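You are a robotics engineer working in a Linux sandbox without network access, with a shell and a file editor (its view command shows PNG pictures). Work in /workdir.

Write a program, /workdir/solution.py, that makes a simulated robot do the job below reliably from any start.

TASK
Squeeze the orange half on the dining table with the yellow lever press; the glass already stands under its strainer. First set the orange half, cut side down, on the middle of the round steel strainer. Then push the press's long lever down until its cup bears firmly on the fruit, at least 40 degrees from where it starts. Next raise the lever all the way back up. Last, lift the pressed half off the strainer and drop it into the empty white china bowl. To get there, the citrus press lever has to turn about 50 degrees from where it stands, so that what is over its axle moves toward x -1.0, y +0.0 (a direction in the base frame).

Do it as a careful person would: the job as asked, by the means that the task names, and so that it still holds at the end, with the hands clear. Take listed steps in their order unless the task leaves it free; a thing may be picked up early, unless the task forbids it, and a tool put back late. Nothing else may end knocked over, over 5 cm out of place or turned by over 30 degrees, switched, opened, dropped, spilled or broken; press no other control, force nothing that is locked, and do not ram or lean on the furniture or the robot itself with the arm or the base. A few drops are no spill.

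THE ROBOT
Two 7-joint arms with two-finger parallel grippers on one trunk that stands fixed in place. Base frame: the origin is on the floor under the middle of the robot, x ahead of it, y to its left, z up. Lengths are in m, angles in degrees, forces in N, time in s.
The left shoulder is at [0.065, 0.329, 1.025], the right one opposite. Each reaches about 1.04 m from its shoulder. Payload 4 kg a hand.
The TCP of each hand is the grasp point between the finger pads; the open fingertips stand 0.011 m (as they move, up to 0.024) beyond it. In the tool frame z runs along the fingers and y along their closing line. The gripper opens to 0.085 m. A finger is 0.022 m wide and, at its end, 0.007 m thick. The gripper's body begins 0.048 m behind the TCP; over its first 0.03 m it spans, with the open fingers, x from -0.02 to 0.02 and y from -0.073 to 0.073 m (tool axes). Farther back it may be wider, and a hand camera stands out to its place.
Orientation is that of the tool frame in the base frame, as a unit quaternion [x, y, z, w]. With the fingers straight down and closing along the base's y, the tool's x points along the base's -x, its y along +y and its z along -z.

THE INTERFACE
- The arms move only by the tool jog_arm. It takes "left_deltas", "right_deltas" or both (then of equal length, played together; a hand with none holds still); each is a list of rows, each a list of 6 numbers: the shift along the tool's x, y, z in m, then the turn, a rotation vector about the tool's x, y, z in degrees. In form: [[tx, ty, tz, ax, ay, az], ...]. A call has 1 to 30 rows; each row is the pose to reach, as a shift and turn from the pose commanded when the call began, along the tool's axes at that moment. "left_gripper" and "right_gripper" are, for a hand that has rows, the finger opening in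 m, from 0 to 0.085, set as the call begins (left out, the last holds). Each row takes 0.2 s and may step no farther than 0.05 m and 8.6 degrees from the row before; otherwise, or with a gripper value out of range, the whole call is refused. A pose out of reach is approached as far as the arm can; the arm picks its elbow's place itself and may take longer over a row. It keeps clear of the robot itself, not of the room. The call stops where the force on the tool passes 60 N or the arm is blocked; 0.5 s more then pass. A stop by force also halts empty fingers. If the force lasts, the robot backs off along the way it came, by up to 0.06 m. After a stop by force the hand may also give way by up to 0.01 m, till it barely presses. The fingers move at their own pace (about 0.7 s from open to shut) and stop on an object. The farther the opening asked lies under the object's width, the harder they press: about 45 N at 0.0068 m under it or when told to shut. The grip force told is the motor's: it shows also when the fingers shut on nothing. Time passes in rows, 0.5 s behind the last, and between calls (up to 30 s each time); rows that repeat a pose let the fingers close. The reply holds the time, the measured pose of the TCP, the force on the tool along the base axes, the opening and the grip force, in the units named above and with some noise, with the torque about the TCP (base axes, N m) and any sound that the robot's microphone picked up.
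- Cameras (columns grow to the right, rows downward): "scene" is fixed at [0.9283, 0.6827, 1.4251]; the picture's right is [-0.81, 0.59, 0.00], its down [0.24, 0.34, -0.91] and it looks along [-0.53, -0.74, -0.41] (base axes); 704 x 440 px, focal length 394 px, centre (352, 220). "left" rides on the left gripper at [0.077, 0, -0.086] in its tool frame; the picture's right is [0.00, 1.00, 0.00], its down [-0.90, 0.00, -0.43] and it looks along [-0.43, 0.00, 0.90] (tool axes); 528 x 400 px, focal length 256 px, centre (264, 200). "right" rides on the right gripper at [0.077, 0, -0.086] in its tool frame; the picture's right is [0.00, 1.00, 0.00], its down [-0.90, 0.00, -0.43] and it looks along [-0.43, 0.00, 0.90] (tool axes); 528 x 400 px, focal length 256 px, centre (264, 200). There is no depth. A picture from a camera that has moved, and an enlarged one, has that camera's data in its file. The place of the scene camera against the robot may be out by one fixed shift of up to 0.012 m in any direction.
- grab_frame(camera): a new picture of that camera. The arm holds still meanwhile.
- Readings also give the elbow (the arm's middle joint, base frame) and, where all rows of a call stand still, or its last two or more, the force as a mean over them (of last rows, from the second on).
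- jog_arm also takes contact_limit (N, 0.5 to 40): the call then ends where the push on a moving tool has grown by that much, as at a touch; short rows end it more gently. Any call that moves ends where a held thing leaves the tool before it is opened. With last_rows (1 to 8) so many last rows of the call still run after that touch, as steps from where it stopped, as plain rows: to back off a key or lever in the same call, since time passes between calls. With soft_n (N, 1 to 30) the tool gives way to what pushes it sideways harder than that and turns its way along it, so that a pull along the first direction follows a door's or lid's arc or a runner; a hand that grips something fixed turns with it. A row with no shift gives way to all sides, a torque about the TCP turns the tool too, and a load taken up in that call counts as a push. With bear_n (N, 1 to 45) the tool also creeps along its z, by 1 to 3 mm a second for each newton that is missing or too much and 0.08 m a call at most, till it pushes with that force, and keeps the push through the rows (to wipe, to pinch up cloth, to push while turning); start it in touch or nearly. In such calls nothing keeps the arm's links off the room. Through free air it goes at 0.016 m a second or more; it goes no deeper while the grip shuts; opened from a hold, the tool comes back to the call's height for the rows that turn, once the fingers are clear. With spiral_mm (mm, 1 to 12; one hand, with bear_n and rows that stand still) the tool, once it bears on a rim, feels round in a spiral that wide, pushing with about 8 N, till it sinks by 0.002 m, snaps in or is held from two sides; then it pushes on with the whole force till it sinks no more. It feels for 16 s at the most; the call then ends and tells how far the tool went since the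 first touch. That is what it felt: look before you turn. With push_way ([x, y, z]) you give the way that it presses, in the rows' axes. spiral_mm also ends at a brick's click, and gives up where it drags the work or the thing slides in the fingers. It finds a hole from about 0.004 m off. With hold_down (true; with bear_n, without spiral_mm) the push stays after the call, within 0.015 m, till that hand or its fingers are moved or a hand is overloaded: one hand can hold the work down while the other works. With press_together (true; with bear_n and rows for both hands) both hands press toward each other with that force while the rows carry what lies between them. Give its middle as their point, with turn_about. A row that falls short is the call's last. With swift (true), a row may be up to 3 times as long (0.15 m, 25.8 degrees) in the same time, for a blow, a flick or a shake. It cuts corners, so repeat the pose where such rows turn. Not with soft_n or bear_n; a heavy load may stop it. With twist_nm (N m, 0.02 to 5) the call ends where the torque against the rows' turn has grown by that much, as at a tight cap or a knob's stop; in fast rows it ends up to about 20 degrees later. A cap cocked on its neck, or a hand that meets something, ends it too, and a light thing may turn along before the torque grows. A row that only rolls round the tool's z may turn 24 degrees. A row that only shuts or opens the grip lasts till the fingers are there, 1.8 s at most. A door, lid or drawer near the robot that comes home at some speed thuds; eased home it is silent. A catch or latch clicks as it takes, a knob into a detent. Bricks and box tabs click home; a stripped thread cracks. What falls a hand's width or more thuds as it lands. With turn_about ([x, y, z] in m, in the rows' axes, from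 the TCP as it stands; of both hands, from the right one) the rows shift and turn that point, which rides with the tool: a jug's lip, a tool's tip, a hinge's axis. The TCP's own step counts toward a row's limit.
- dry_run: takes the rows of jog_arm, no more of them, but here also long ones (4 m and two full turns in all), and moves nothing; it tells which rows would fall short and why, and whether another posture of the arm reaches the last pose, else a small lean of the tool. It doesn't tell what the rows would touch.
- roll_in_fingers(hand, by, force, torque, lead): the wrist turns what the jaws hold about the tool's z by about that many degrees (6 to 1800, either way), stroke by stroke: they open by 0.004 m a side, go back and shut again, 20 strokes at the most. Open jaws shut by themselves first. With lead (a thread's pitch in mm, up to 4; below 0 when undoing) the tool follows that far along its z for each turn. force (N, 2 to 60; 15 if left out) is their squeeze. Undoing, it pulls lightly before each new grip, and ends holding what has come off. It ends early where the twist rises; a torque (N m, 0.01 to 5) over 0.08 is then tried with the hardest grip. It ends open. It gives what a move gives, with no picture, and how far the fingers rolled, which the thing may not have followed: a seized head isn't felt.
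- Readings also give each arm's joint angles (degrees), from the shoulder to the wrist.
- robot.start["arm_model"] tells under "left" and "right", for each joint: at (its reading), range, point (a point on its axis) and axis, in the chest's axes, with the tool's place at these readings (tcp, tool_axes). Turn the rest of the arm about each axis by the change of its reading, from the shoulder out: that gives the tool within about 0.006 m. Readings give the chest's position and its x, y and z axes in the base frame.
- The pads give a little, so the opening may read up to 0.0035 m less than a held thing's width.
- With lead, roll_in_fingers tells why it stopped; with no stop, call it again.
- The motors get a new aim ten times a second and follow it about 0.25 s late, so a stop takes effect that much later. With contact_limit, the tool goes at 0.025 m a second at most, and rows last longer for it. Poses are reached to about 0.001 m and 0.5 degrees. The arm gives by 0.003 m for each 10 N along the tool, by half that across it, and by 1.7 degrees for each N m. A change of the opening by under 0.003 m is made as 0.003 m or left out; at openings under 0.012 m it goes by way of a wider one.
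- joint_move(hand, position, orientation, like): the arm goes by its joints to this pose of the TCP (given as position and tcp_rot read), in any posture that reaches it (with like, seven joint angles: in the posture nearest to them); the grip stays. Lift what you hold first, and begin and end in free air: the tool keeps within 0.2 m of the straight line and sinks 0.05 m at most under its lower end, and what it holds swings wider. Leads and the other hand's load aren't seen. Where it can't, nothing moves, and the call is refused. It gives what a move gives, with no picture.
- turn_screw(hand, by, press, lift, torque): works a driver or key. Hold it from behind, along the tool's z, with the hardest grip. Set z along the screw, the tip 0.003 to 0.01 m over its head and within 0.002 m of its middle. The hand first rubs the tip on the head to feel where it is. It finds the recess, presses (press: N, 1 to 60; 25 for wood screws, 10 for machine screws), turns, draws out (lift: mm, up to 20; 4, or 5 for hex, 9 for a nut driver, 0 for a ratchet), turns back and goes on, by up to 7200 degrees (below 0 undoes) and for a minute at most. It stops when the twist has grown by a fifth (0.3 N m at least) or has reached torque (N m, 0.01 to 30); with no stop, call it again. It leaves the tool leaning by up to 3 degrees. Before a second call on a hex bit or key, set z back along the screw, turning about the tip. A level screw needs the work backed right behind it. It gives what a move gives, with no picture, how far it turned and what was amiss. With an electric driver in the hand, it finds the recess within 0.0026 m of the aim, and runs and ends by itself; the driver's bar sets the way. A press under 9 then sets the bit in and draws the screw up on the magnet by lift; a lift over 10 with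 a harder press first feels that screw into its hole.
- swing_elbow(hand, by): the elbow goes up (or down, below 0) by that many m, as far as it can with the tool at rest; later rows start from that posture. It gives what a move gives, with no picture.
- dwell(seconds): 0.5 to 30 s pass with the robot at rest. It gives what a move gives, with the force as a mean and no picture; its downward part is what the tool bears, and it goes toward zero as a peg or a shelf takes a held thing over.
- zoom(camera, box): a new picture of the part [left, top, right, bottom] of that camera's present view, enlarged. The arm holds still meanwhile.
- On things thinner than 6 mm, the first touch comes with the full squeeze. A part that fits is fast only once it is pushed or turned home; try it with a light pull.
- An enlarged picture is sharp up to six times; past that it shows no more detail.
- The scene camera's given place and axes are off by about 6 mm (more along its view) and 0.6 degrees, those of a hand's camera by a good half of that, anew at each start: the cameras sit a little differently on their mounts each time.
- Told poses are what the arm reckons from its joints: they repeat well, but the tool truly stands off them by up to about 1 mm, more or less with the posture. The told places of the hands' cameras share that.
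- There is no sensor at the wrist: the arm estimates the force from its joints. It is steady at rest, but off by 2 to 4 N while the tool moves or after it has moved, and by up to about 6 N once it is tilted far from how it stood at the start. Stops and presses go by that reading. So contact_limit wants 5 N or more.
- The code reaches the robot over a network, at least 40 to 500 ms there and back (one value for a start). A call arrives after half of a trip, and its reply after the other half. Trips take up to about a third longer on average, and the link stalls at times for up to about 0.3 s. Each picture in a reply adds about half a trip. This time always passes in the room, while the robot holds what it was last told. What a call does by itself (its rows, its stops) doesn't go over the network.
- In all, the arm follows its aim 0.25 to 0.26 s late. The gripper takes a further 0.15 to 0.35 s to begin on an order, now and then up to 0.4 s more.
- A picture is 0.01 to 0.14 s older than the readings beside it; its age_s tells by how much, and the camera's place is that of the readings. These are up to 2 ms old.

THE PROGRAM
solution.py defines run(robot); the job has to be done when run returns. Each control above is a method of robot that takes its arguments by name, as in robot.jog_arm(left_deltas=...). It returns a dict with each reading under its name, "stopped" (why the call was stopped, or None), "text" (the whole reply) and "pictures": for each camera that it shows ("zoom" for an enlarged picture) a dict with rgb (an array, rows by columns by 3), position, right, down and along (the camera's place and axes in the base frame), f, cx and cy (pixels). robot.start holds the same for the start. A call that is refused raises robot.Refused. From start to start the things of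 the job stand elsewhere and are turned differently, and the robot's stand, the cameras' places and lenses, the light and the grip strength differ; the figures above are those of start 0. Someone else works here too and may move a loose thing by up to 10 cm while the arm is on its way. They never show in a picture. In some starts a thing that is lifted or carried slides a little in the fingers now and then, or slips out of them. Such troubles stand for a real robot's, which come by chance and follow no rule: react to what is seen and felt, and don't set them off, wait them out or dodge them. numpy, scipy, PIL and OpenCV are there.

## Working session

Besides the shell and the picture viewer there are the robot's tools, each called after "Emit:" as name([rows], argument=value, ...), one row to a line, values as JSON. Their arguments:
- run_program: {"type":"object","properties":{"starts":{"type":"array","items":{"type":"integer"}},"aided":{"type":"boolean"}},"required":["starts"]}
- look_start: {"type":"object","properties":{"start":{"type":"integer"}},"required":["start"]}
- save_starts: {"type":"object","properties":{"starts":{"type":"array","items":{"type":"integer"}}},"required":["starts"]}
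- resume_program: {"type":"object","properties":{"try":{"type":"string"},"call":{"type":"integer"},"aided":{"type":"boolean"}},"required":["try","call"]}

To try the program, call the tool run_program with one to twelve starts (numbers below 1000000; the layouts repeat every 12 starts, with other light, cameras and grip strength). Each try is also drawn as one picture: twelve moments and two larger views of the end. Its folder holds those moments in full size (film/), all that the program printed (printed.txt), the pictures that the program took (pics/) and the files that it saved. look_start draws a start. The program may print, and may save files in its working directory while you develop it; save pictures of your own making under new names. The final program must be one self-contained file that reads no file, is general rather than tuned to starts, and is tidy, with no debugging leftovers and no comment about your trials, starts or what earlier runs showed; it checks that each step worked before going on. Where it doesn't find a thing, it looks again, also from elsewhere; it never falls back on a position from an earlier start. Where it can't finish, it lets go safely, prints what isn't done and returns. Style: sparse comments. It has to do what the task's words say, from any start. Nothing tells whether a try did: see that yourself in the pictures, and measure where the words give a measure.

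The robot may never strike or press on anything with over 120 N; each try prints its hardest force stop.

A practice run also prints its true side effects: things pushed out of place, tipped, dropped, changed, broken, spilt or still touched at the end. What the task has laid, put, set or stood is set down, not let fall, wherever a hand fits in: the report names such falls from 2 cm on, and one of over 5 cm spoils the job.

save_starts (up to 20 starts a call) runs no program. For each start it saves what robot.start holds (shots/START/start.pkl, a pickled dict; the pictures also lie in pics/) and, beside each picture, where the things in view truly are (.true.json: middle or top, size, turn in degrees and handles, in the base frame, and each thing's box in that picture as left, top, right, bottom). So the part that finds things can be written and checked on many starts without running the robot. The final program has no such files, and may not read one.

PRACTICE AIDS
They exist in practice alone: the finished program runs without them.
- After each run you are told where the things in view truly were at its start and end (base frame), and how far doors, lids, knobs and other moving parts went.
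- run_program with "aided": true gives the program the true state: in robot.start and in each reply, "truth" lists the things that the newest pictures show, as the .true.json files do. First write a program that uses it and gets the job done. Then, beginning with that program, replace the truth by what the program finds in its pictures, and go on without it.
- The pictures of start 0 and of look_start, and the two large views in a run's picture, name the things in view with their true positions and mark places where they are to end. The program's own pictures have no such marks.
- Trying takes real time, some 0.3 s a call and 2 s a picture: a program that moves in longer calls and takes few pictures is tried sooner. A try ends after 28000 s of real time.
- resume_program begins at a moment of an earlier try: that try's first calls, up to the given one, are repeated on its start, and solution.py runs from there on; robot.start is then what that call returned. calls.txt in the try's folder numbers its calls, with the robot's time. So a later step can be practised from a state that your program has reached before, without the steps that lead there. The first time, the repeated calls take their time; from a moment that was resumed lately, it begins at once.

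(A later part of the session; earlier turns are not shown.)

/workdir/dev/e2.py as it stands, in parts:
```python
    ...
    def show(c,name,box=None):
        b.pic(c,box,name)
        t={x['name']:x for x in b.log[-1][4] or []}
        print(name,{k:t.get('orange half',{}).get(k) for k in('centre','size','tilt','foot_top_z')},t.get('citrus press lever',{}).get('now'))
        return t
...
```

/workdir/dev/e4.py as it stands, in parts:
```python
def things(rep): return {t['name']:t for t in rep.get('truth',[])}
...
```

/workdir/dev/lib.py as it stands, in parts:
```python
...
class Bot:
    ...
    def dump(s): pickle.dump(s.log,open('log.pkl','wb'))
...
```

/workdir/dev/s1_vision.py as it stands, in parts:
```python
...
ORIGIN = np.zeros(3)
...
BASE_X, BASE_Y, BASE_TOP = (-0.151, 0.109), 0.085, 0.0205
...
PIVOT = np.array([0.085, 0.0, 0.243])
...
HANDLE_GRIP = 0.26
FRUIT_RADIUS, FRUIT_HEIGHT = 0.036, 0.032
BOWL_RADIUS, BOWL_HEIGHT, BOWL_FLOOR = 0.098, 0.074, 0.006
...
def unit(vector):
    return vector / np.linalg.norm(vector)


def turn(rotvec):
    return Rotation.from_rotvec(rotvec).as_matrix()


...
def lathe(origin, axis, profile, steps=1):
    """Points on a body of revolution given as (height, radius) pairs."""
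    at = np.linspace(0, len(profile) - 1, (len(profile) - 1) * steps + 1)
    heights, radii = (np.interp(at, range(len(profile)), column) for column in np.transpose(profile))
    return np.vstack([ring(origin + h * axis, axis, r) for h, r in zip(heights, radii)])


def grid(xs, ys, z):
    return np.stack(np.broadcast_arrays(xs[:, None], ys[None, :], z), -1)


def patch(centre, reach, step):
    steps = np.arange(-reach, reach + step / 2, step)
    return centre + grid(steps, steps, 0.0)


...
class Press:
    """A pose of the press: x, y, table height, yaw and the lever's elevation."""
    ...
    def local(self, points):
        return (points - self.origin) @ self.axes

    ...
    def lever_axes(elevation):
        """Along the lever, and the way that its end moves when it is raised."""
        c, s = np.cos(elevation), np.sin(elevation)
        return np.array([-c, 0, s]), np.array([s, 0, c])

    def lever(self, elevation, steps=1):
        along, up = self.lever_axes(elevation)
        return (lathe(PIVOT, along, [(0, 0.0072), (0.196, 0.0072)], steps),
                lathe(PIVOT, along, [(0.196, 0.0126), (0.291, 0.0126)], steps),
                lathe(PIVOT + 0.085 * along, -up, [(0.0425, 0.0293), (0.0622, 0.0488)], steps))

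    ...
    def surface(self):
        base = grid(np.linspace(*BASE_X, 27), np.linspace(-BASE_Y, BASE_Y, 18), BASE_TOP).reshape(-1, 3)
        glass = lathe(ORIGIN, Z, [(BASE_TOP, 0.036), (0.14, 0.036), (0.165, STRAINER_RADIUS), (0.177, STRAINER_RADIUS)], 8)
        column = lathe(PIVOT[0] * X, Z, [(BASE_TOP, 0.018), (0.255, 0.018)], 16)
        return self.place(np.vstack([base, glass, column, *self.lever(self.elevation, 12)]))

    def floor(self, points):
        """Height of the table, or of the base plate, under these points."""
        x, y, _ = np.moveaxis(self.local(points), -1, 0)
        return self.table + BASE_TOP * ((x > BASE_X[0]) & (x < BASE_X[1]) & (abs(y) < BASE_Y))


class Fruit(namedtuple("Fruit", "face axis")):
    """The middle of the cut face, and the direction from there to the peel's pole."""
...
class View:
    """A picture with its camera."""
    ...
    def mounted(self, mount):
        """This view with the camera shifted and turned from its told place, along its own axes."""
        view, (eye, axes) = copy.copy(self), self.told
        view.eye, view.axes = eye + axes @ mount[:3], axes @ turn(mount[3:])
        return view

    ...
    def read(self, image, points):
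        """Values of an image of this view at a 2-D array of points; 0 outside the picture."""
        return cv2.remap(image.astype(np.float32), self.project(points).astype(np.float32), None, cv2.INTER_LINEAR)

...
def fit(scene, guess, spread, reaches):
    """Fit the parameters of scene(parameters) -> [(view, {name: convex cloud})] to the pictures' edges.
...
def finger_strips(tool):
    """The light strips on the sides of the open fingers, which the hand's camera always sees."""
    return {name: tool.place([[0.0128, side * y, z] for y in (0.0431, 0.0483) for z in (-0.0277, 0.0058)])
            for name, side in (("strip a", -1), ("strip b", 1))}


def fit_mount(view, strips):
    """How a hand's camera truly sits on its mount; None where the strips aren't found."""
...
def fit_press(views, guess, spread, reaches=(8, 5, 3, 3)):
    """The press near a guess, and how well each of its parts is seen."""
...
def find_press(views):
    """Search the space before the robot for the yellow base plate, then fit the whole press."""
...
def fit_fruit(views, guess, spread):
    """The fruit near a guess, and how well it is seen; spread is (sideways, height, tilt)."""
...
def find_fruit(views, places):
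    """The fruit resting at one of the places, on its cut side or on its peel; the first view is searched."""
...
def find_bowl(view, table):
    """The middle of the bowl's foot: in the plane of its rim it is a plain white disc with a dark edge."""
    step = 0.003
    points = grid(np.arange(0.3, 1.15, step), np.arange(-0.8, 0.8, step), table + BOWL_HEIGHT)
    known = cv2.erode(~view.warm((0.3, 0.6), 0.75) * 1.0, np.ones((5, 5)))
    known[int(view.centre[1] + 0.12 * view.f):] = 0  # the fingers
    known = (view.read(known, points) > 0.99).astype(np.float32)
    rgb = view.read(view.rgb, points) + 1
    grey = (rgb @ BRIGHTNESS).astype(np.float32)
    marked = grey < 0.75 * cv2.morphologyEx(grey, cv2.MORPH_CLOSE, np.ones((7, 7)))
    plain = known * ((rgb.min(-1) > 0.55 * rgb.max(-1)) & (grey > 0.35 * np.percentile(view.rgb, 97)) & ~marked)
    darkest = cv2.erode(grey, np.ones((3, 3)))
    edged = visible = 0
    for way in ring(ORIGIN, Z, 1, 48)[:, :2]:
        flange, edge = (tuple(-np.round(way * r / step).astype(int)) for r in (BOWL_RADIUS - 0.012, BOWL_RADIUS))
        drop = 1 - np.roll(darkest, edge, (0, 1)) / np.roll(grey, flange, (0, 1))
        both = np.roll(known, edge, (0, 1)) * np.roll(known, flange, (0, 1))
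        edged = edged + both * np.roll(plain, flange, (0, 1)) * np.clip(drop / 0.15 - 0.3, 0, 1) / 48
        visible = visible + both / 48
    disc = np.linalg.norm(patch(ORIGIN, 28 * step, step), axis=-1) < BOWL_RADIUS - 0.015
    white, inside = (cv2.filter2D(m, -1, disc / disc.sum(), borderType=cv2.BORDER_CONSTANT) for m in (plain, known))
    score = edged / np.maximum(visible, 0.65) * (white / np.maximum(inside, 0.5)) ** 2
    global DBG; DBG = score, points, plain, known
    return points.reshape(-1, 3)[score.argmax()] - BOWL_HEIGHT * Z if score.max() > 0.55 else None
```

```bash
cd /workdir; sed -i '/global DBG/d; s/score = edged \/ np.maximum(visible, 0.65)/score = edged \/ np.maximum(visible, 0.7)/; s/if score.max() > 0.55 else None/if score.max() > 0.8 else None/' dev/s1_vision.py
cat > dev/s2_job.py <<'E'


# ---------------------------------------------------------------- hands

OPEN, FRUIT_WIDTH = 0.085, 0.066
GRASP_TILT = 45
LEVER_GIVE = np.radians(0.11)  # how far the arm lags on the lever for each newton


class Trouble(Exception):
    """The job can't go on."""


class Pose(namedtuple("Pose", "position axes")):
    def place(self, points):
        return self.position + np.asarray(points) @ self.axes.T

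    def moved(self, shift):
        return Pose(self.position + shift, self.axes)

    def backed(self, distance):
        return self.moved(-distance * self.axes[:, 2])

    def row(self, goal):
        """Shift and turn to the goal, along this pose's axes."""
        rotvec = Rotation.from_matrix(self.axes.T @ goal.axes).as_rotvec(degrees=True)
        return np.concatenate([(goal.position - self.position) @ self.axes, rotvec])

    def gap(self, goal):
        """Distance and angle to the goal."""
        return np.linalg.norm(self.row(goal).reshape(2, 3), axis=1)

    def path(self, goals, step=0.03):
        poses, here = [], self
        for goal in goals:
            row, count = here.row(goal), max(1, int(np.ceil(max(here.gap(goal) / [step, 7]))))
            poses += [Pose(here.place(part[:3]), here.axes @ turn(np.radians(part[3:])))
                      for part in np.linspace(0, row, count + 1)[1:]]
            here = goal
        return poses


def pointing(yaw, tilt):
    """Tool axes with the fingers tilted from straight down toward the heading `yaw`, camera underneath."""
    return Rotation.from_euler("ZY", [yaw, 180 - tilt], degrees=True).as_matrix()


def tip_at(point, axes, opening):
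    """The pose that puts the pads' lowest corners at the point; the pads advance as they close."""
    reach = np.sqrt(0.0571 ** 2 - (opening / 2 - 0.0049) ** 2) - 0.032
    return Pose(point - axes @ [0.011, 0, reach], axes)


def clearance(poses, opening, obstacles):
    """Least distance from the hand, taken as a set of balls, to the obstacle points."""
    balls = [(0, 0, z, 0.047) for z in np.arange(-0.1, -0.32, -0.05)]
    for side in (-1, 1):
        balls += [(0, side * (opening / 2 + 0.002), 0.006, 0.011), (0, side * (opening / 2 + 0.008), -0.022, 0.015),
                  (0, side * 0.052, -0.06, 0.022), (0.077, side * 0.022, -0.086, 0.016)]
    balls, tree = np.array(balls), cKDTree(obstacles)
    return min((tree.query(pose.place(balls[:, :3]))[0] - balls[:, 3]).min() for pose in poses)


class Link:
    """The robot with its latest readings."""

    def __init__(self, robot):
        self.robot, self.readings = robot, dict(robot.start)

    def call(self, control, **arguments):
        reply = getattr(self.robot, control)(**arguments)
        self.readings.update(reply)
        return reply


class Hand:
    def __init__(self, link, name):
        self.link, self.name = link, name
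        self.mount = np.zeros(6)
        self.aim = self.pose

    def reading(self, key):
        return np.array(self.link.readings[f"{self.name}_{key}"])

    @property
    def pose(self):
        return Pose(self.reading("position"), Rotation.from_quat(self.reading("tcp_rot")).as_matrix())

    @property
    def opening(self):
        return float(self.reading("gripper_width"))

    def holds(self, thinnest, widest):
        return thinnest < self.opening < widest and self.reading("grasp_force") > 3

    def look(self):
        return View(self.link.call("grab_frame", camera=self.name)["pictures"][self.name]).mounted(self.mount)

    def rows(self, poses):
        return {f"{self.name}_deltas": [self.aim.row(pose).tolist() for pose in poses]}

    def play(self, poses, loaded=False, **options):
        """Run through the poses; False if stopped. Under load the commanded pose stays ahead of the measured one."""
        for start in range(0, len(poses), 30):
            part = poses[start:start + 30]
            stopped = self.link.call("jog_arm", **self.rows(part), **options)["stopped"]
            lag = 0.004 + 0.0007 * np.linalg.norm(self.reading("force"))
            followed = loaded and not stopped and self.pose.gap(part[-1])[0] < lag
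            self.aim = part[-1] if followed else self.pose
            if stopped:
                return False
        return True

    def go(self, *goals, step=0.03, **options):
        """Move through the goals; True once the last one is reached."""
        for _ in range(3):
            if not self.play(self.aim.path(goals, step) + [goals[-1]], **options):
                return False
            distance, angle = self.pose.gap(goals[-1])
            if distance < 0.002 and angle < 1.5:
                return True
            goals = goals[-1:]
        return distance < 0.005 and angle < 3

    def feel(self, goal, force=7):
        """Move slowly toward the goal, stopping at a touch; returns the distance that is left."""
        self.play(self.aim.path([goal], 0.004), contact_limit=force)
        return self.pose.gap(goal)[0]

    def grip(self, opening):
        self.play([self.aim] * 4, loaded=True, **{f"{self.name}_gripper": opening})

    def reaches(self, *goals):
        return "fall short" not in self.link.robot.dry_run(**self.rows(goals))["text"]

    def go_elbow_out(self, goal):
        """Reach the goal in a posture whose wrist has room to turn toward the middle."""
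        joints = self.reading("joint angles")
        if joints[6] > 0 and self.go(goal):
            return
        like = [-85, 47, -140, 113, 48, 82, 138] if joints[0] < 0 else [95, -47, 40, 113, 48, 82, 138]
        self.link.call("joint_move", hand=self.name, position=goal.position.tolist(),
                       orientation=Rotation.from_matrix(goal.axes).as_quat().tolist(), like=like)
        self.aim = self.pose


# ---------------------------------------------------------------- the job

class Job:
    def __init__(self, robot):
        self.link = Link(robot)
        self.hands = [Hand(self.link, name) for name in ("left", "right")]
        self.carrier, self.worker = self.hands
        self.side = 1  # the carrier's side of the press
        self.press = self.bowl = self.fruit = self.lever_top = None
        self.spoilt_yaws = []
        self.todo = ["set the orange half on the strainer", "push the lever down", "raise the lever",
                     "put the pressed half into the bowl"]

    def do(self):
        self.survey()
        self.load()
        self.squeeze()
        self.unload()

    # Looking

    def calibrate(self, hand):
        view = View(self.link.robot.start["pictures"][hand.name])
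        for tilt in (15, 30, 45):
            strips = finger_strips(hand.pose)
            mount = fit_mount(view, strips)
            if mount is not None:
                hand.mount = mount
                return view, strips
            hand.grip(OPEN)
            hand.go(Pose(hand.pose.position, pointing(0, tilt)))
            view = hand.look()
        return view, {}

    def survey(self):
        """Find the press, fruit and bowl, and refine both cameras' mounts on the press."""
        fingers = [self.calibrate(hand) for hand in self.hands]
        homes = [hand.pose.position for hand in self.hands]
        for inward, yaw, tilt in ((0.05, 15, 30), (0.15, 0, 40), (0, -20, 25)):
            for hand, home, side in zip(self.hands, homes, (1, -1)):
                hand.go_elbow_out(Pose(home - side * inward * Y, pointing(-side * yaw, tilt)))
            views = [hand.look() for hand in self.hands]
            self.press = find_press(views)
            if self.press:
                break
        else:
            raise Trouble("the press was not found")

        self.fruit = find_fruit(views[:1], self.places()) or find_fruit(views[1:], self.places())
        for view in views[::-1]:
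            self.note_bowl(view)
        landmark = self.fruit.face if self.fruit else self.bowl
        if landmark is not None and self.press.local(landmark)[1] < 0:
            self.side, (self.worker, self.carrier) = -1, self.hands

        self.travel(self.worker, self.watch_pose())
        shots = [*zip(self.hands, views), (self.worker, self.worker.look())]

        def scene(p):
            mounts, parts = dict(zip(self.hands, p[5:].reshape(2, 6))), Press(p[:5]).parts()
            return ([(view.mounted(mounts[hand]), strips) for hand, (view, strips) in zip(self.hands, fingers)]
                    + [(view.mounted(mounts[hand]), parts) for hand, view in shots])

        guess = np.concatenate([self.press.pose] + [hand.mount for hand in self.hands])
        p, seen = fit(scene, guess, [0.01, 0.01, 0.01, 0.05, 0.05] + [0.004] * 12, (6, 4, 3, 3))
        if seen["base"] > 0.5:
            self.press = Press(p[:5])
            for hand, mount in zip(self.hands, p[5:].reshape(2, 6)):
                hand.mount = mount
        self.lever_top = self.press.elevation

    def note_bowl(self, view):
        bowl = find_bowl(view, self.press.table)
        if bowl is not None:
            self.bowl = bowl
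        return bowl is not None

    def measure_press(self):
        """Measure the press and its lever afresh with both cameras; returns their views."""
        views = [self.carrier.look(), self.worker.look()]
        for _ in range(3):
            fits = []
            for elevation in [self.press.elevation, *np.radians(np.arange(0, 61, 5))]:
                guess = Press([*self.press.pose[:4], elevation])
                press, seen = fit_press(views, guess, [0.01, 0.01, 0.002, 0.05, 0.05], (10, 6, 4, 3))
                fits.append((seen["rod"] + seen["handle"] + seen["cup"], seen["base"], press))
                if fits[0][0] > 1.2 and fits[0][1] > 0.5:
                    break
            _, base_seen, press = max(fits, key=lambda f: f[0] + f[1])
            if base_seen > 0.45:
                self.press = press
                return views
            self.travel(self.carrier, self.lookouts()[0])
            self.press = find_press([self.carrier.look(), self.worker.look()]) or self.press
            self.travel(self.worker, self.watch_pose())
            self.travel(self.carrier, self.front_pose())
            views = [self.carrier.look(), self.worker.look()]
        raise Trouble("the press can't be made out")

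    def places(self):
        """Where the fruit could rest: on the table, the base plate or the strainer."""
        spots = grid(np.arange(0.3, 1.05, 0.007), np.arange(-0.7, 0.7, 0.007), 0).reshape(-1, 3)
        spots[:, 2] = self.press.floor(spots)
        beside_glass = np.linalg.norm((spots - self.press.origin)[:, :2], axis=1) > 0.06
        return np.vstack([spots[beside_glass], patch(self.press.strainer, 0.028, 0.004).reshape(-1, 3)])

    def search(self):
        """Find the fruit from where the hands are, or else from one lookout after another."""
        for pose in [None, *self.lookouts()]:
            if pose:
                self.travel(self.carrier, pose)
            views = [self.carrier.look(), self.worker.look()]
            self.note_bowl(views[0])
            for view in views:
                self.fruit = find_fruit([view], self.places())
                if self.fruit:
                    return
        raise Trouble("the orange half was not found")

    def on_strainer(self):
        return self.fruit.face[2] > self.press.strainer[2] - 0.04

    def in_bowl(self):
        return self.bowl is not None and np.linalg.norm((self.fruit.face - self.bowl)[:2]) < BOWL_RADIUS - 0.03

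    # Poses and routes

    def heading(self, yaw=0):
        return np.degrees(self.press.yaw) + self.side * yaw

    def by_press(self, x, y, z):
        return self.press.place([x, self.side * y, z])

    def lookouts(self):
        return [Pose(self.by_press(x, y, z), pointing(self.heading(yaw), tilt)) for x, y, z, yaw, tilt in (
            (-0.26, 0.18, 0.32, -10, 25), (-0.26, 0.02, 0.30, -10, 20), (-0.24, 0.40, 0.32, 0, 25),
            (-0.05, 0.25, 0.34, -25, 15))]

    def front_pose(self):
        return self.grasp_pose(self.press.strainer, self.heading()).backed(0.08).moved(-0.06 * self.press.axes[:, 0])

    def watch_pose(self):
        """The worker waits beside the press, with all of it in its camera's view."""
        z = self.press.axes @ unit(np.array([0.4, self.side, -0.1]))
        x = self.side * unit(np.cross(Z, z))
        return Pose(self.by_press(-0.12, -0.24, 0.24), np.column_stack([x, np.cross(z, x), z]))

    @staticmethod
    def grasp_pose(face, yaw):
        return tip_at(face + 0.0025 * Z, pointing(yaw, GRASP_TILT), FRUIT_WIDTH)

    def handle_pose(self, elevation):
        along, up = (self.press.axes @ v for v in Press.lever_axes(elevation))
        y, z = self.side * up, unit(self.side * self.press.axes[:, 1] - 0.27 * along)
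        return Pose(self.press.place(PIVOT) + HANDLE_GRIP * along, np.column_stack([np.cross(y, z), y, z]))

    def obstacles(self, above=-np.inf):
        points = self.press.surface()
        if self.bowl is not None:
            points = np.vstack([points, lathe(self.bowl, Z, [(0, 0.06), (0.05, 0.085), (BOWL_HEIGHT + 0.004, 0.101)], 4)])
        return points[points[:, 2] > above]

    def travel(self, hand, goal, **options):
        """Go to the goal, straight if that is clear, else over or in front of what is in the way."""
        here, obstacles = hand.aim, self.obstacles()
        high = max(here.position[2], goal.position[2], self.press.table + 0.16)
        lifted = [pose.moved((high - pose.position[2]) * Z) for pose in (here, goal)]
        fronts = [pose.moved(min(0, -0.15 - self.press.local(pose.position)[0]) * self.press.axes[:, 0]) for pose in lifted]
        routes = [[goal], [*lifted, goal], [lifted[0], *fronts, lifted[1], goal], [here.backed(0.08), *fronts, goal]]
        enough = min(0.025, clearance([here, goal], hand.opening, obstacles) - 0.002)
        route = max(routes, key=lambda r: min(enough, clearance(here.path(r, 0.015), hand.opening, obstacles)))
        return hand.go(*route, **options)

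    # Handling the fruit

    def carrying(self):
        return self.carrier.holds(0.05, 0.078)

    def close_on_fruit(self):
        for opening in (0.059, 0.055):
            self.carrier.grip(opening)
            if self.carrier.reading("grasp_force") > 16:
                break
        return self.carrying()

    def choose_grasp(self):
        """The heading and pose of a grasp on the lying fruit that is in reach and clear of other things."""
        obstacles = self.obstacles(above=self.press.floor(self.fruit.face) + 0.004)
        options = []
        for yaw in (0, 15, -15, 30, -30, 45, -45, 60, -60, 80):
            grasp = self.grasp_pose(self.fruit.face, self.heading(yaw))
            way = [grasp.moved(0.05 * Z), grasp]
            if yaw in self.spoilt_yaws or not self.carrier.reaches(*way, grasp.moved(0.03 * unit(SHOULDER - grasp.position))):
                continue
            options.append((clearance(way, OPEN, obstacles), yaw))
            if options[-1][0] > 0.012:
                break
        if not options:
            raise Trouble("the orange half is out of reach")
        return max(options)[1]

    def pick_from_table(self):
        hand = self.carrier
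        yaw = None
        for _ in range(6):
            aimed_at = self.fruit
            if yaw is None:
                spot = aimed_at.face - 0.06 * self.press.axes[:, 0]
                self.travel(hand, Pose(spot + 0.18 * Z, pointing(self.heading(), 25)))
                view = hand.look()
                self.note_bowl(view)
            else:
                if not self.travel(hand, self.grasp_pose(aimed_at.face, self.heading(yaw)).moved(0.05 * Z)):
                    self.spoilt_yaws.append(yaw)
                    return False
                view = hand.look()
            self.fruit = find_fruit([view], self.places())
            if not self.fruit:
                return False
            moved = np.linalg.norm(self.fruit.face - aimed_at.face)
            if yaw is not None and moved < 0.01:
                break
            yaw = self.choose_grasp() if moved < 0.04 else None
        else:
            return False
        grasp = self.grasp_pose(self.fruit.face, self.heading(yaw))
        hand.go(grasp.moved(0.03 * Z))
        if hand.feel(grasp) < 0.005 and self.close_on_fruit():
            self.spoilt_yaws = []
            hand.go(grasp.moved(0.05 * Z), step=0.012)
        else:
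            self.spoilt_yaws.append(yaw)
            hand.grip(OPEN)
            hand.go(grasp.moved(0.06 * Z))
        return self.carrying()

    def pick_from_strainer(self):
        hand = self.carrier
        self.travel(hand, self.front_pose())
        hand.grip(0.08)
        hand.go(self.grasp_pose(self.fruit.face, self.heading()).backed(0.06))
        fruit, seen = fit_fruit([hand.look(), self.worker.look()], self.fruit, (0.01, 0.002, 0.02))
        if seen > 0.4:
            self.fruit = fruit
        grasp = self.grasp_pose(self.fruit.face, self.heading())
        hand.go(grasp.backed(0.035))
        if hand.feel(grasp) > 0.008 or not self.close_on_fruit():
            hand.grip(0.08)
        hand.go(hand.aim.moved(0.004 * Z), grasp.backed(0.06), step=0.01)
        hand.go(self.front_pose())
        return self.carrying()

    def pick(self):
        return self.pick_from_strainer() if self.on_strainer() else self.pick_from_table()

    def held_fruit(self, views):
        """Where the fruit sits in the carrier's fingers."""
        tool = self.carrier.pose
        nominal = self.grasp_pose(ORIGIN, 0)
        to_tool = tool.axes @ nominal.axes.T
        guess = Fruit(tool.position - to_tool @ nominal.position, to_tool @ Z)
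        fruit, seen = fit_fruit(views, guess, (0.008, 0.008, 0.3))
        return fruit if seen > 0.4 else guess

    def set_on_strainer(self):
        """Carry the held fruit to the strainer and set it down; ends early if it slips."""
        hand = self.carrier
        self.travel(hand, self.front_pose(), step=0.025)
        if not self.carrying():
            return
        views = self.measure_press()
        for back in (0.05, 0.008):
            fruit = self.held_fruit(views)
            rest = Pose(hand.pose.position + self.press.strainer - fruit.face, pointing(self.heading(), GRASP_TILT))
            sag = FRUIT_RADIUS * np.sin(np.radians(fruit.tilt))
            goal = rest.backed(back) if back > 0.01 else rest.moved((back + sag) * Z)
            hand.go(goal, step=0.012)
            if not self.carrying():
                return
            views = [hand.look()]
        for force in (5, 7, 9):
            if hand.feel(rest.moved(-0.005 * Z), force) < 0.008 or not self.carrying():
                break
        hand.grip(0.08)
        hand.go(hand.aim.moved(0.002 * Z), rest.backed(0.06), step=0.012)

    def set_in_bowl(self):
        """Carry the held fruit to the bowl and lower it in; ends early if it slips."""
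        hand = self.carrier
        lookouts = self.lookouts()
        for _ in range(7):
            aimed_at = self.bowl
            if aimed_at is None:
                if not lookouts:
                    raise Trouble("the bowl was not found")
                pose = lookouts.pop(0)
            else:
                pose = Pose(aimed_at - 0.11 * self.press.axes[:, 0] + 0.25 * Z, pointing(self.heading(), 35))
            self.travel(hand, pose, step=0.025)
            if not self.carrying():
                return
            if not self.note_bowl(hand.look()):
                self.bowl = None
                continue
            aimed_at = self.bowl
            over = Pose(self.bowl + 0.16 * Z, pointing(self.heading(), 12))
            self.travel(hand, over, step=0.025)
            if not self.carrying():
                return
            if self.note_bowl(hand.look()) and np.linalg.norm(self.bowl - aimed_at) < 0.02:
                break
        else:
            raise Trouble("the bowl can't be made out")
        hand.go(Pose(self.bowl + 0.095 * Z, over.axes), step=0.02)
        bottom = Pose(self.bowl + 0.022 * Z, over.axes)
        for force in (5, 7, 9):
            if not self.carrying() or hand.feel(bottom, force) < 0.022:
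                break
        hand.grip(OPEN)
        hand.go(Pose(self.bowl + 0.16 * Z, over.axes), step=0.02)
        self.travel(hand, Pose(self.bowl - 0.07 * self.press.axes[:, 0] + 0.28 * Z, pointing(self.heading(), 10)))

    def load(self):
        for _ in range(10):
            if not self.fruit:
                self.search()
            if self.on_strainer() and self.fruit.tilt < 20 and np.linalg.norm(self.press.local(self.fruit.face)[:2]) < 0.007:
                self.todo.pop(0)
                return
            if self.fruit.tilt > 60:
                raise Trouble("the orange half lies cut side up")
            if self.pick():
                self.set_on_strainer()
            self.carrier.grip(OPEN)
            self.travel(self.carrier, self.front_pose() if self.carrier.pose.position[2] > self.press.strainer[2] else self.lookouts()[0])
            self.fruit = None
        raise Trouble("the orange half would not stay on the strainer's middle")

    def unload(self):
        for _ in range(10):
            self.search()
            if self.in_bowl():
                self.todo.pop(0)
                return
            if self.pick():
                self.set_in_bowl()
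            self.carrier.grip(OPEN)
        raise Trouble("the pressed half could not be brought to the bowl")

    # Working the lever

    def steady_press(self):
        """Bear down on the base plate's front, since a stiff lever would tip the press."""
        hand = self.carrier
        obstacles = np.vstack([self.obstacles(above=self.press.table + 0.03), self.press.place(np.vstack(self.press.lever(0, 12)))])
        options = [tip_at(self.by_press(-0.125, y, BASE_TOP), pointing(self.heading(yaw), tilt), 0)
                   for y, yaw, tilt in ((0.045, -40, 32), (0.04, -25, 40), (0.025, -15, 45))]
        rest = max(options, key=lambda pose: min(0.02, clearance([pose, pose.backed(0.1)], 0, obstacles)))
        self.travel(hand, rest.backed(0.15))
        hand.grip(0)
        hand.go(rest.moved(0.012 * Z))
        hand.feel(rest.moved(-0.008 * Z))
        self.bear_down()

    def bear_down(self):
        hand = self.carrier
        for _ in range(4):
            missing = 28 - hand.reading("force")[2]
            if abs(missing) < 5:
                break
            hand.play(hand.aim.path([hand.aim.moved(-0.0003 * missing * Z)], 0.003), loaded=True)

    def lever_state(self, pose=None):
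        """The lever's elevation by the worker's place, and how hard the lever pushes up on it."""
        x, _, z = self.press.local((pose or self.worker.pose).position) - PIVOT
        elevation = np.arctan2(z, -x)
        return elevation, self.worker.reading("force") @ self.press.axes @ Press.lever_axes(elevation)[1]

    def swing(self, elevation):
        """Lead the handle along its arc; False if the grip on it is lost."""
        hand = self.worker
        for _ in range(4):
            start = self.lever_state(hand.aim)[0]
            arc = np.linspace(start, elevation, int(abs(elevation - start) / np.radians(1.8)) + 2)[1:]
            if hand.play(hand.aim.path([self.handle_pose(e) for e in arc]), loaded=True):
                break
            hand.grip(0)
            if not hand.holds(0.015, 0.04):
                return False
            self.carrier.aim = self.carrier.pose if self.carrier.reading("force")[2] < 10 else self.carrier.aim
            self.bear_down()
        return hand.holds(0.015, 0.04)

    def grip_handle(self):
        hand = self.worker
        self.travel(hand, self.handle_pose(self.press.elevation).backed(0.11))
        press, seen = fit_press([hand.look()], self.press, [0.003, 0.003, 0.001, 0.01, 0.02])
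        if seen["handle"] > 0.3:
            self.press = press
        grasp = self.handle_pose(self.press.elevation)
        hand.go(grasp.backed(0.05))
        hand.feel(grasp)
        hand.grip(0)
        return hand.holds(0.015, 0.04)

    def push_down(self):
        """Lower the lever till its cup bears firmly on the fruit, and hold it there."""
        if not self.swing(self.lever_top - np.radians(42)):
            return False
        friction = self.lever_state()[1]
        wanted = min(friction + 28, 46)
        for _ in range(20):
            elevation, force = self.lever_state()
            if force > wanted - 3:
                break
            if not self.swing(self.lever_state(self.worker.aim)[0] - LEVER_GIVE * (wanted - force)):
                return False
        self.link.call("dwell", seconds=2.5)
        elevation, force = self.lever_state()
        return self.lever_top - elevation > np.radians(45) and force > min(friction + 12, 38)

    def raise_lever(self):
        if not self.swing(self.lever_top - np.radians(8)):
            return
        friction = -self.lever_state()[1]
        for _ in range(8):
            elevation, force = self.lever_state()
            missing = self.lever_top + np.radians(0.6) - elevation
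            if missing < np.radians(0.3) or -force > friction + 8:
                break
            if not self.swing(self.lever_state(self.worker.aim)[0] + missing):
                return

    def release_press(self):
        worker, carrier = self.worker, self.carrier
        worker.play(worker.aim.path([worker.pose], 0.004), loaded=True)
        worker.grip(OPEN)
        worker.go(worker.pose.backed(0.11), step=0.02)
        carrier.go(carrier.pose.moved(0.012 * Z), step=0.005)
        carrier.go(carrier.pose.backed(0.14))
        carrier.grip(OPEN)
        self.travel(worker, self.watch_pose())
        self.travel(carrier, self.front_pose())

    def squeeze(self):
        pressed = False
        for _ in range(4):
            self.measure_press()
            if pressed and self.press.elevation > self.lever_top - np.radians(2):
                self.todo.pop(0)
                return
            self.steady_press()
            if self.grip_handle():
                if not pressed and self.push_down():
                    pressed = True
                    self.todo.pop(0)
                self.raise_lever()
            self.release_press()
        raise Trouble("the lever could not be worked")

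    def let_go(self):
        pass


SHOULDER = np.array([0.06, 0.33, 1.025])


def run(robot):
    job = Job(robot)
    try:
        job.do()
    except (Trouble, robot.Refused) as problem:
        job.let_go()
        print(f"Stopped, as {problem}. Not done: {'; '.join(job.todo)}.")
E
cat > dev/wrap.py <<'E'


# ==== dev only
import pickle, time, sys, traceback
_run = run
np.set_printoptions(precision=3, suppress=True, linewidth=200)
class Spy:
    def __init__(s, robot):
        s.r = robot; s.start = robot.start; s.Refused = robot.Refused; s.log = []; s.T = {}; s.last = dict(robot.start); s.f = open('trace.txt', 'w'); s.n = 0
        s.note(robot.start)
        for c, p in robot.start['pictures'].items(): s.log.append(('start', c, p, {k: v for k, v in s.last.items() if k != 'pictures'}, dict(s.T)))
    def note(s, rep): s.T.update({t['name']: t for t in rep.get('truth', [])})
    def say(s, *a): print(*a, file=s.f, flush=True)
    def where(s):
        f = sys._getframe(2); out = []
        while f:
            if isinstance(f.f_locals.get('self'), Job) and f.f_code.co_name not in ('do', '<listcomp>'): out.append(f.f_code.co_name)
            f = f.f_back
        return '<'.join(out[:2])
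    def __getattr__(s, name):
        fn = getattr(s.r, name)
        def call(**kw):
            rep = fn(**kw); s.n += 1; w = s.where()
            if name == 'dry_run':
                if 'short' in rep['text']: s.say(s.n, '   dry', rep['text'][:110])
                return rep
            s.note(rep); s.last.update(rep); L = s.last
            if name in ('grab_frame', 'zoom'):
                c = kw['camera']; s.log.append((w, c, rep['pictures'][c if name == 'grab_frame' else 'zoom'], {k: v for k, v in L.items() if k != 'pictures'}, dict(s.T)))
                s.say(s.n, '   pic', len(s.log) - 1, c, w)
            else:
                h = kw.get('hand') or ('left' if 'left_deltas' in kw else 'right')
                o = 'right' if h == 'left' else 'left'
                s.say(s.n, L['t'], h[0], w, len(kw.get(h + '_deltas', [])), L[h + '_position'], 'F', L[h + '_force'], 'w', L[h + '_gripper_width'], L[h + '_grasp_force'], 'q', np.round(L[h + '_joint angles']).astype(int).tolist(),
                      ('oF', L[o + '_force']) if 'swing' in w else '', (rep.get('stopped') or '')[:90], rep.get('heard', ''))
            return rep
        return call
def run(robot):
    spy = Spy(robot); g = globals()
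    def hook(name, show):
        fn = g[name]
        def wrapped(*a, **k):
            t = time.process_time(); out = fn(*a, **k)
            if isinstance(sys._getframe(1).f_locals.get('self'), Job): spy.say('      ', name, show(out), '%.2fs' % (time.process_time() - t))
            return out
        g[name] = wrapped
    def sp(p):
        if p is None: return None
        T = spy.T.get('citrus press strainer'); l = spy.T.get('citrus press lever', {})
        return p.strainer, np.degrees(p.pose[3:]).round(1), 'err', T and ((p.strainer - T['top']) * 1000).round(1), l.get('now')
    def sf(f):
        if f is None: return None
        T = spy.T.get('orange half')
        return f.face, round(float(f.tilt), 1), 'err', T and (((f.face + 0.016 * f.axis - T['centre']) * 1000).round(1), T['tilt'])
    sq = lambda d: {str(k): round(float(v), 2) for k, v in d.items() if k}
    hook('find_press', sp); hook('fit_press', lambda o: (sp(o[0]), sq(o[1]))); hook('find_fruit', sf); hook('fit_fruit', lambda o: (sf(o[0]), round(float(o[1]), 2)))
    hook('find_bowl', lambda b: (b, spy.T.get('china bowl', {}).get('centre'))); hook('fit_mount', lambda m: m if m is None else (m * 1000).round(1))
    hook('fit', lambda o: (sp(Press(o[0][:5])), (o[0][5:] * 1000).round(1), sq(o[1])))
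    ls = Job.lever_state
    def lever_state(self, pose=None):
        out = ls(self, pose)
        if pose is None: spy.say('       lever %.1f force %.1f' % (60 - np.degrees(out[0]), out[1]))
        return out
    Job.lever_state = lever_state
    try: _run(spy)
    finally: pickle.dump(spy.log, open('log.pkl', 'wb'))
E
cat > dev/build.sh <<'E'
cd /workdir; cat dev/s1_vision.py dev/s2_job.py > dev/sol.py
if [ "$1" = clean ]; then cp dev/sol.py solution.py; else cat dev/sol.py dev/wrap.py > solution.py; fi
python -c "import ast;ast.parse(open('solution.py').read())"; wc -l dev/sol.py
E
sh dev/build.sh
```

```text
1007 dev/sol.py
```

Emit:
run_program(starts=[1], aided=true)

```text
start 1: the program ran to its end; ended at 176 s after 114 calls; force stops 0; side effects: none; picture: runs/011_start1/film.png
truly, at the start (base frame, m): orange half middle [0.499, 0.177, 0.806], turned 140.0 degrees; citrus press strainer top [0.68, -0.07, 0.96], turned -90.0 degrees; citrus press lever middle [0.691, -0.07, 1.131], turned to 0.5 degrees (shut 0.0, open 60.0); china bowl middle [0.677, 0.255, 0.829], turned 93.0 degrees; china lid middle [0.65, 0.46, 0.84], turned -180.0 degrees
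truly, at the end (base frame, m): orange half middle [0.673, 0.255, 0.809], turned 138.0 degrees; citrus press strainer top [0.68, -0.07, 0.96], turned -90.0 degrees; citrus press lever middle [0.691, -0.07, 1.131], turned to 0.4 degrees (shut 0.0, open 60.0); china bowl middle [0.677, 0.255, 0.829], turned 93.0 degrees; juice glass middle [0.68, -0.07, 0.858], turned -180.0 degrees; china lid middle [0.65, 0.46, 0.84], turned -180.0 degrees; citrus press middle [0.66, -0.07, 0.908], turned -90.0 degrees; peach middle [0.962, 0.168, 0.918], turned 85.0 degrees; peach middle [0.987, 0.238, 0.917], turned 72.0 degrees; peach middle [1.014, 0.155, 0.968], turned -85.0 degrees; peach middle [1.038, 0.23, 0.976], turned 62.0 degrees
truly, parts that move: citrus press lever turns from 0 (shut) to 60 (open) degrees: 0.5 at the start, 0.4 to 60 on the way, 0.4 at the end
```

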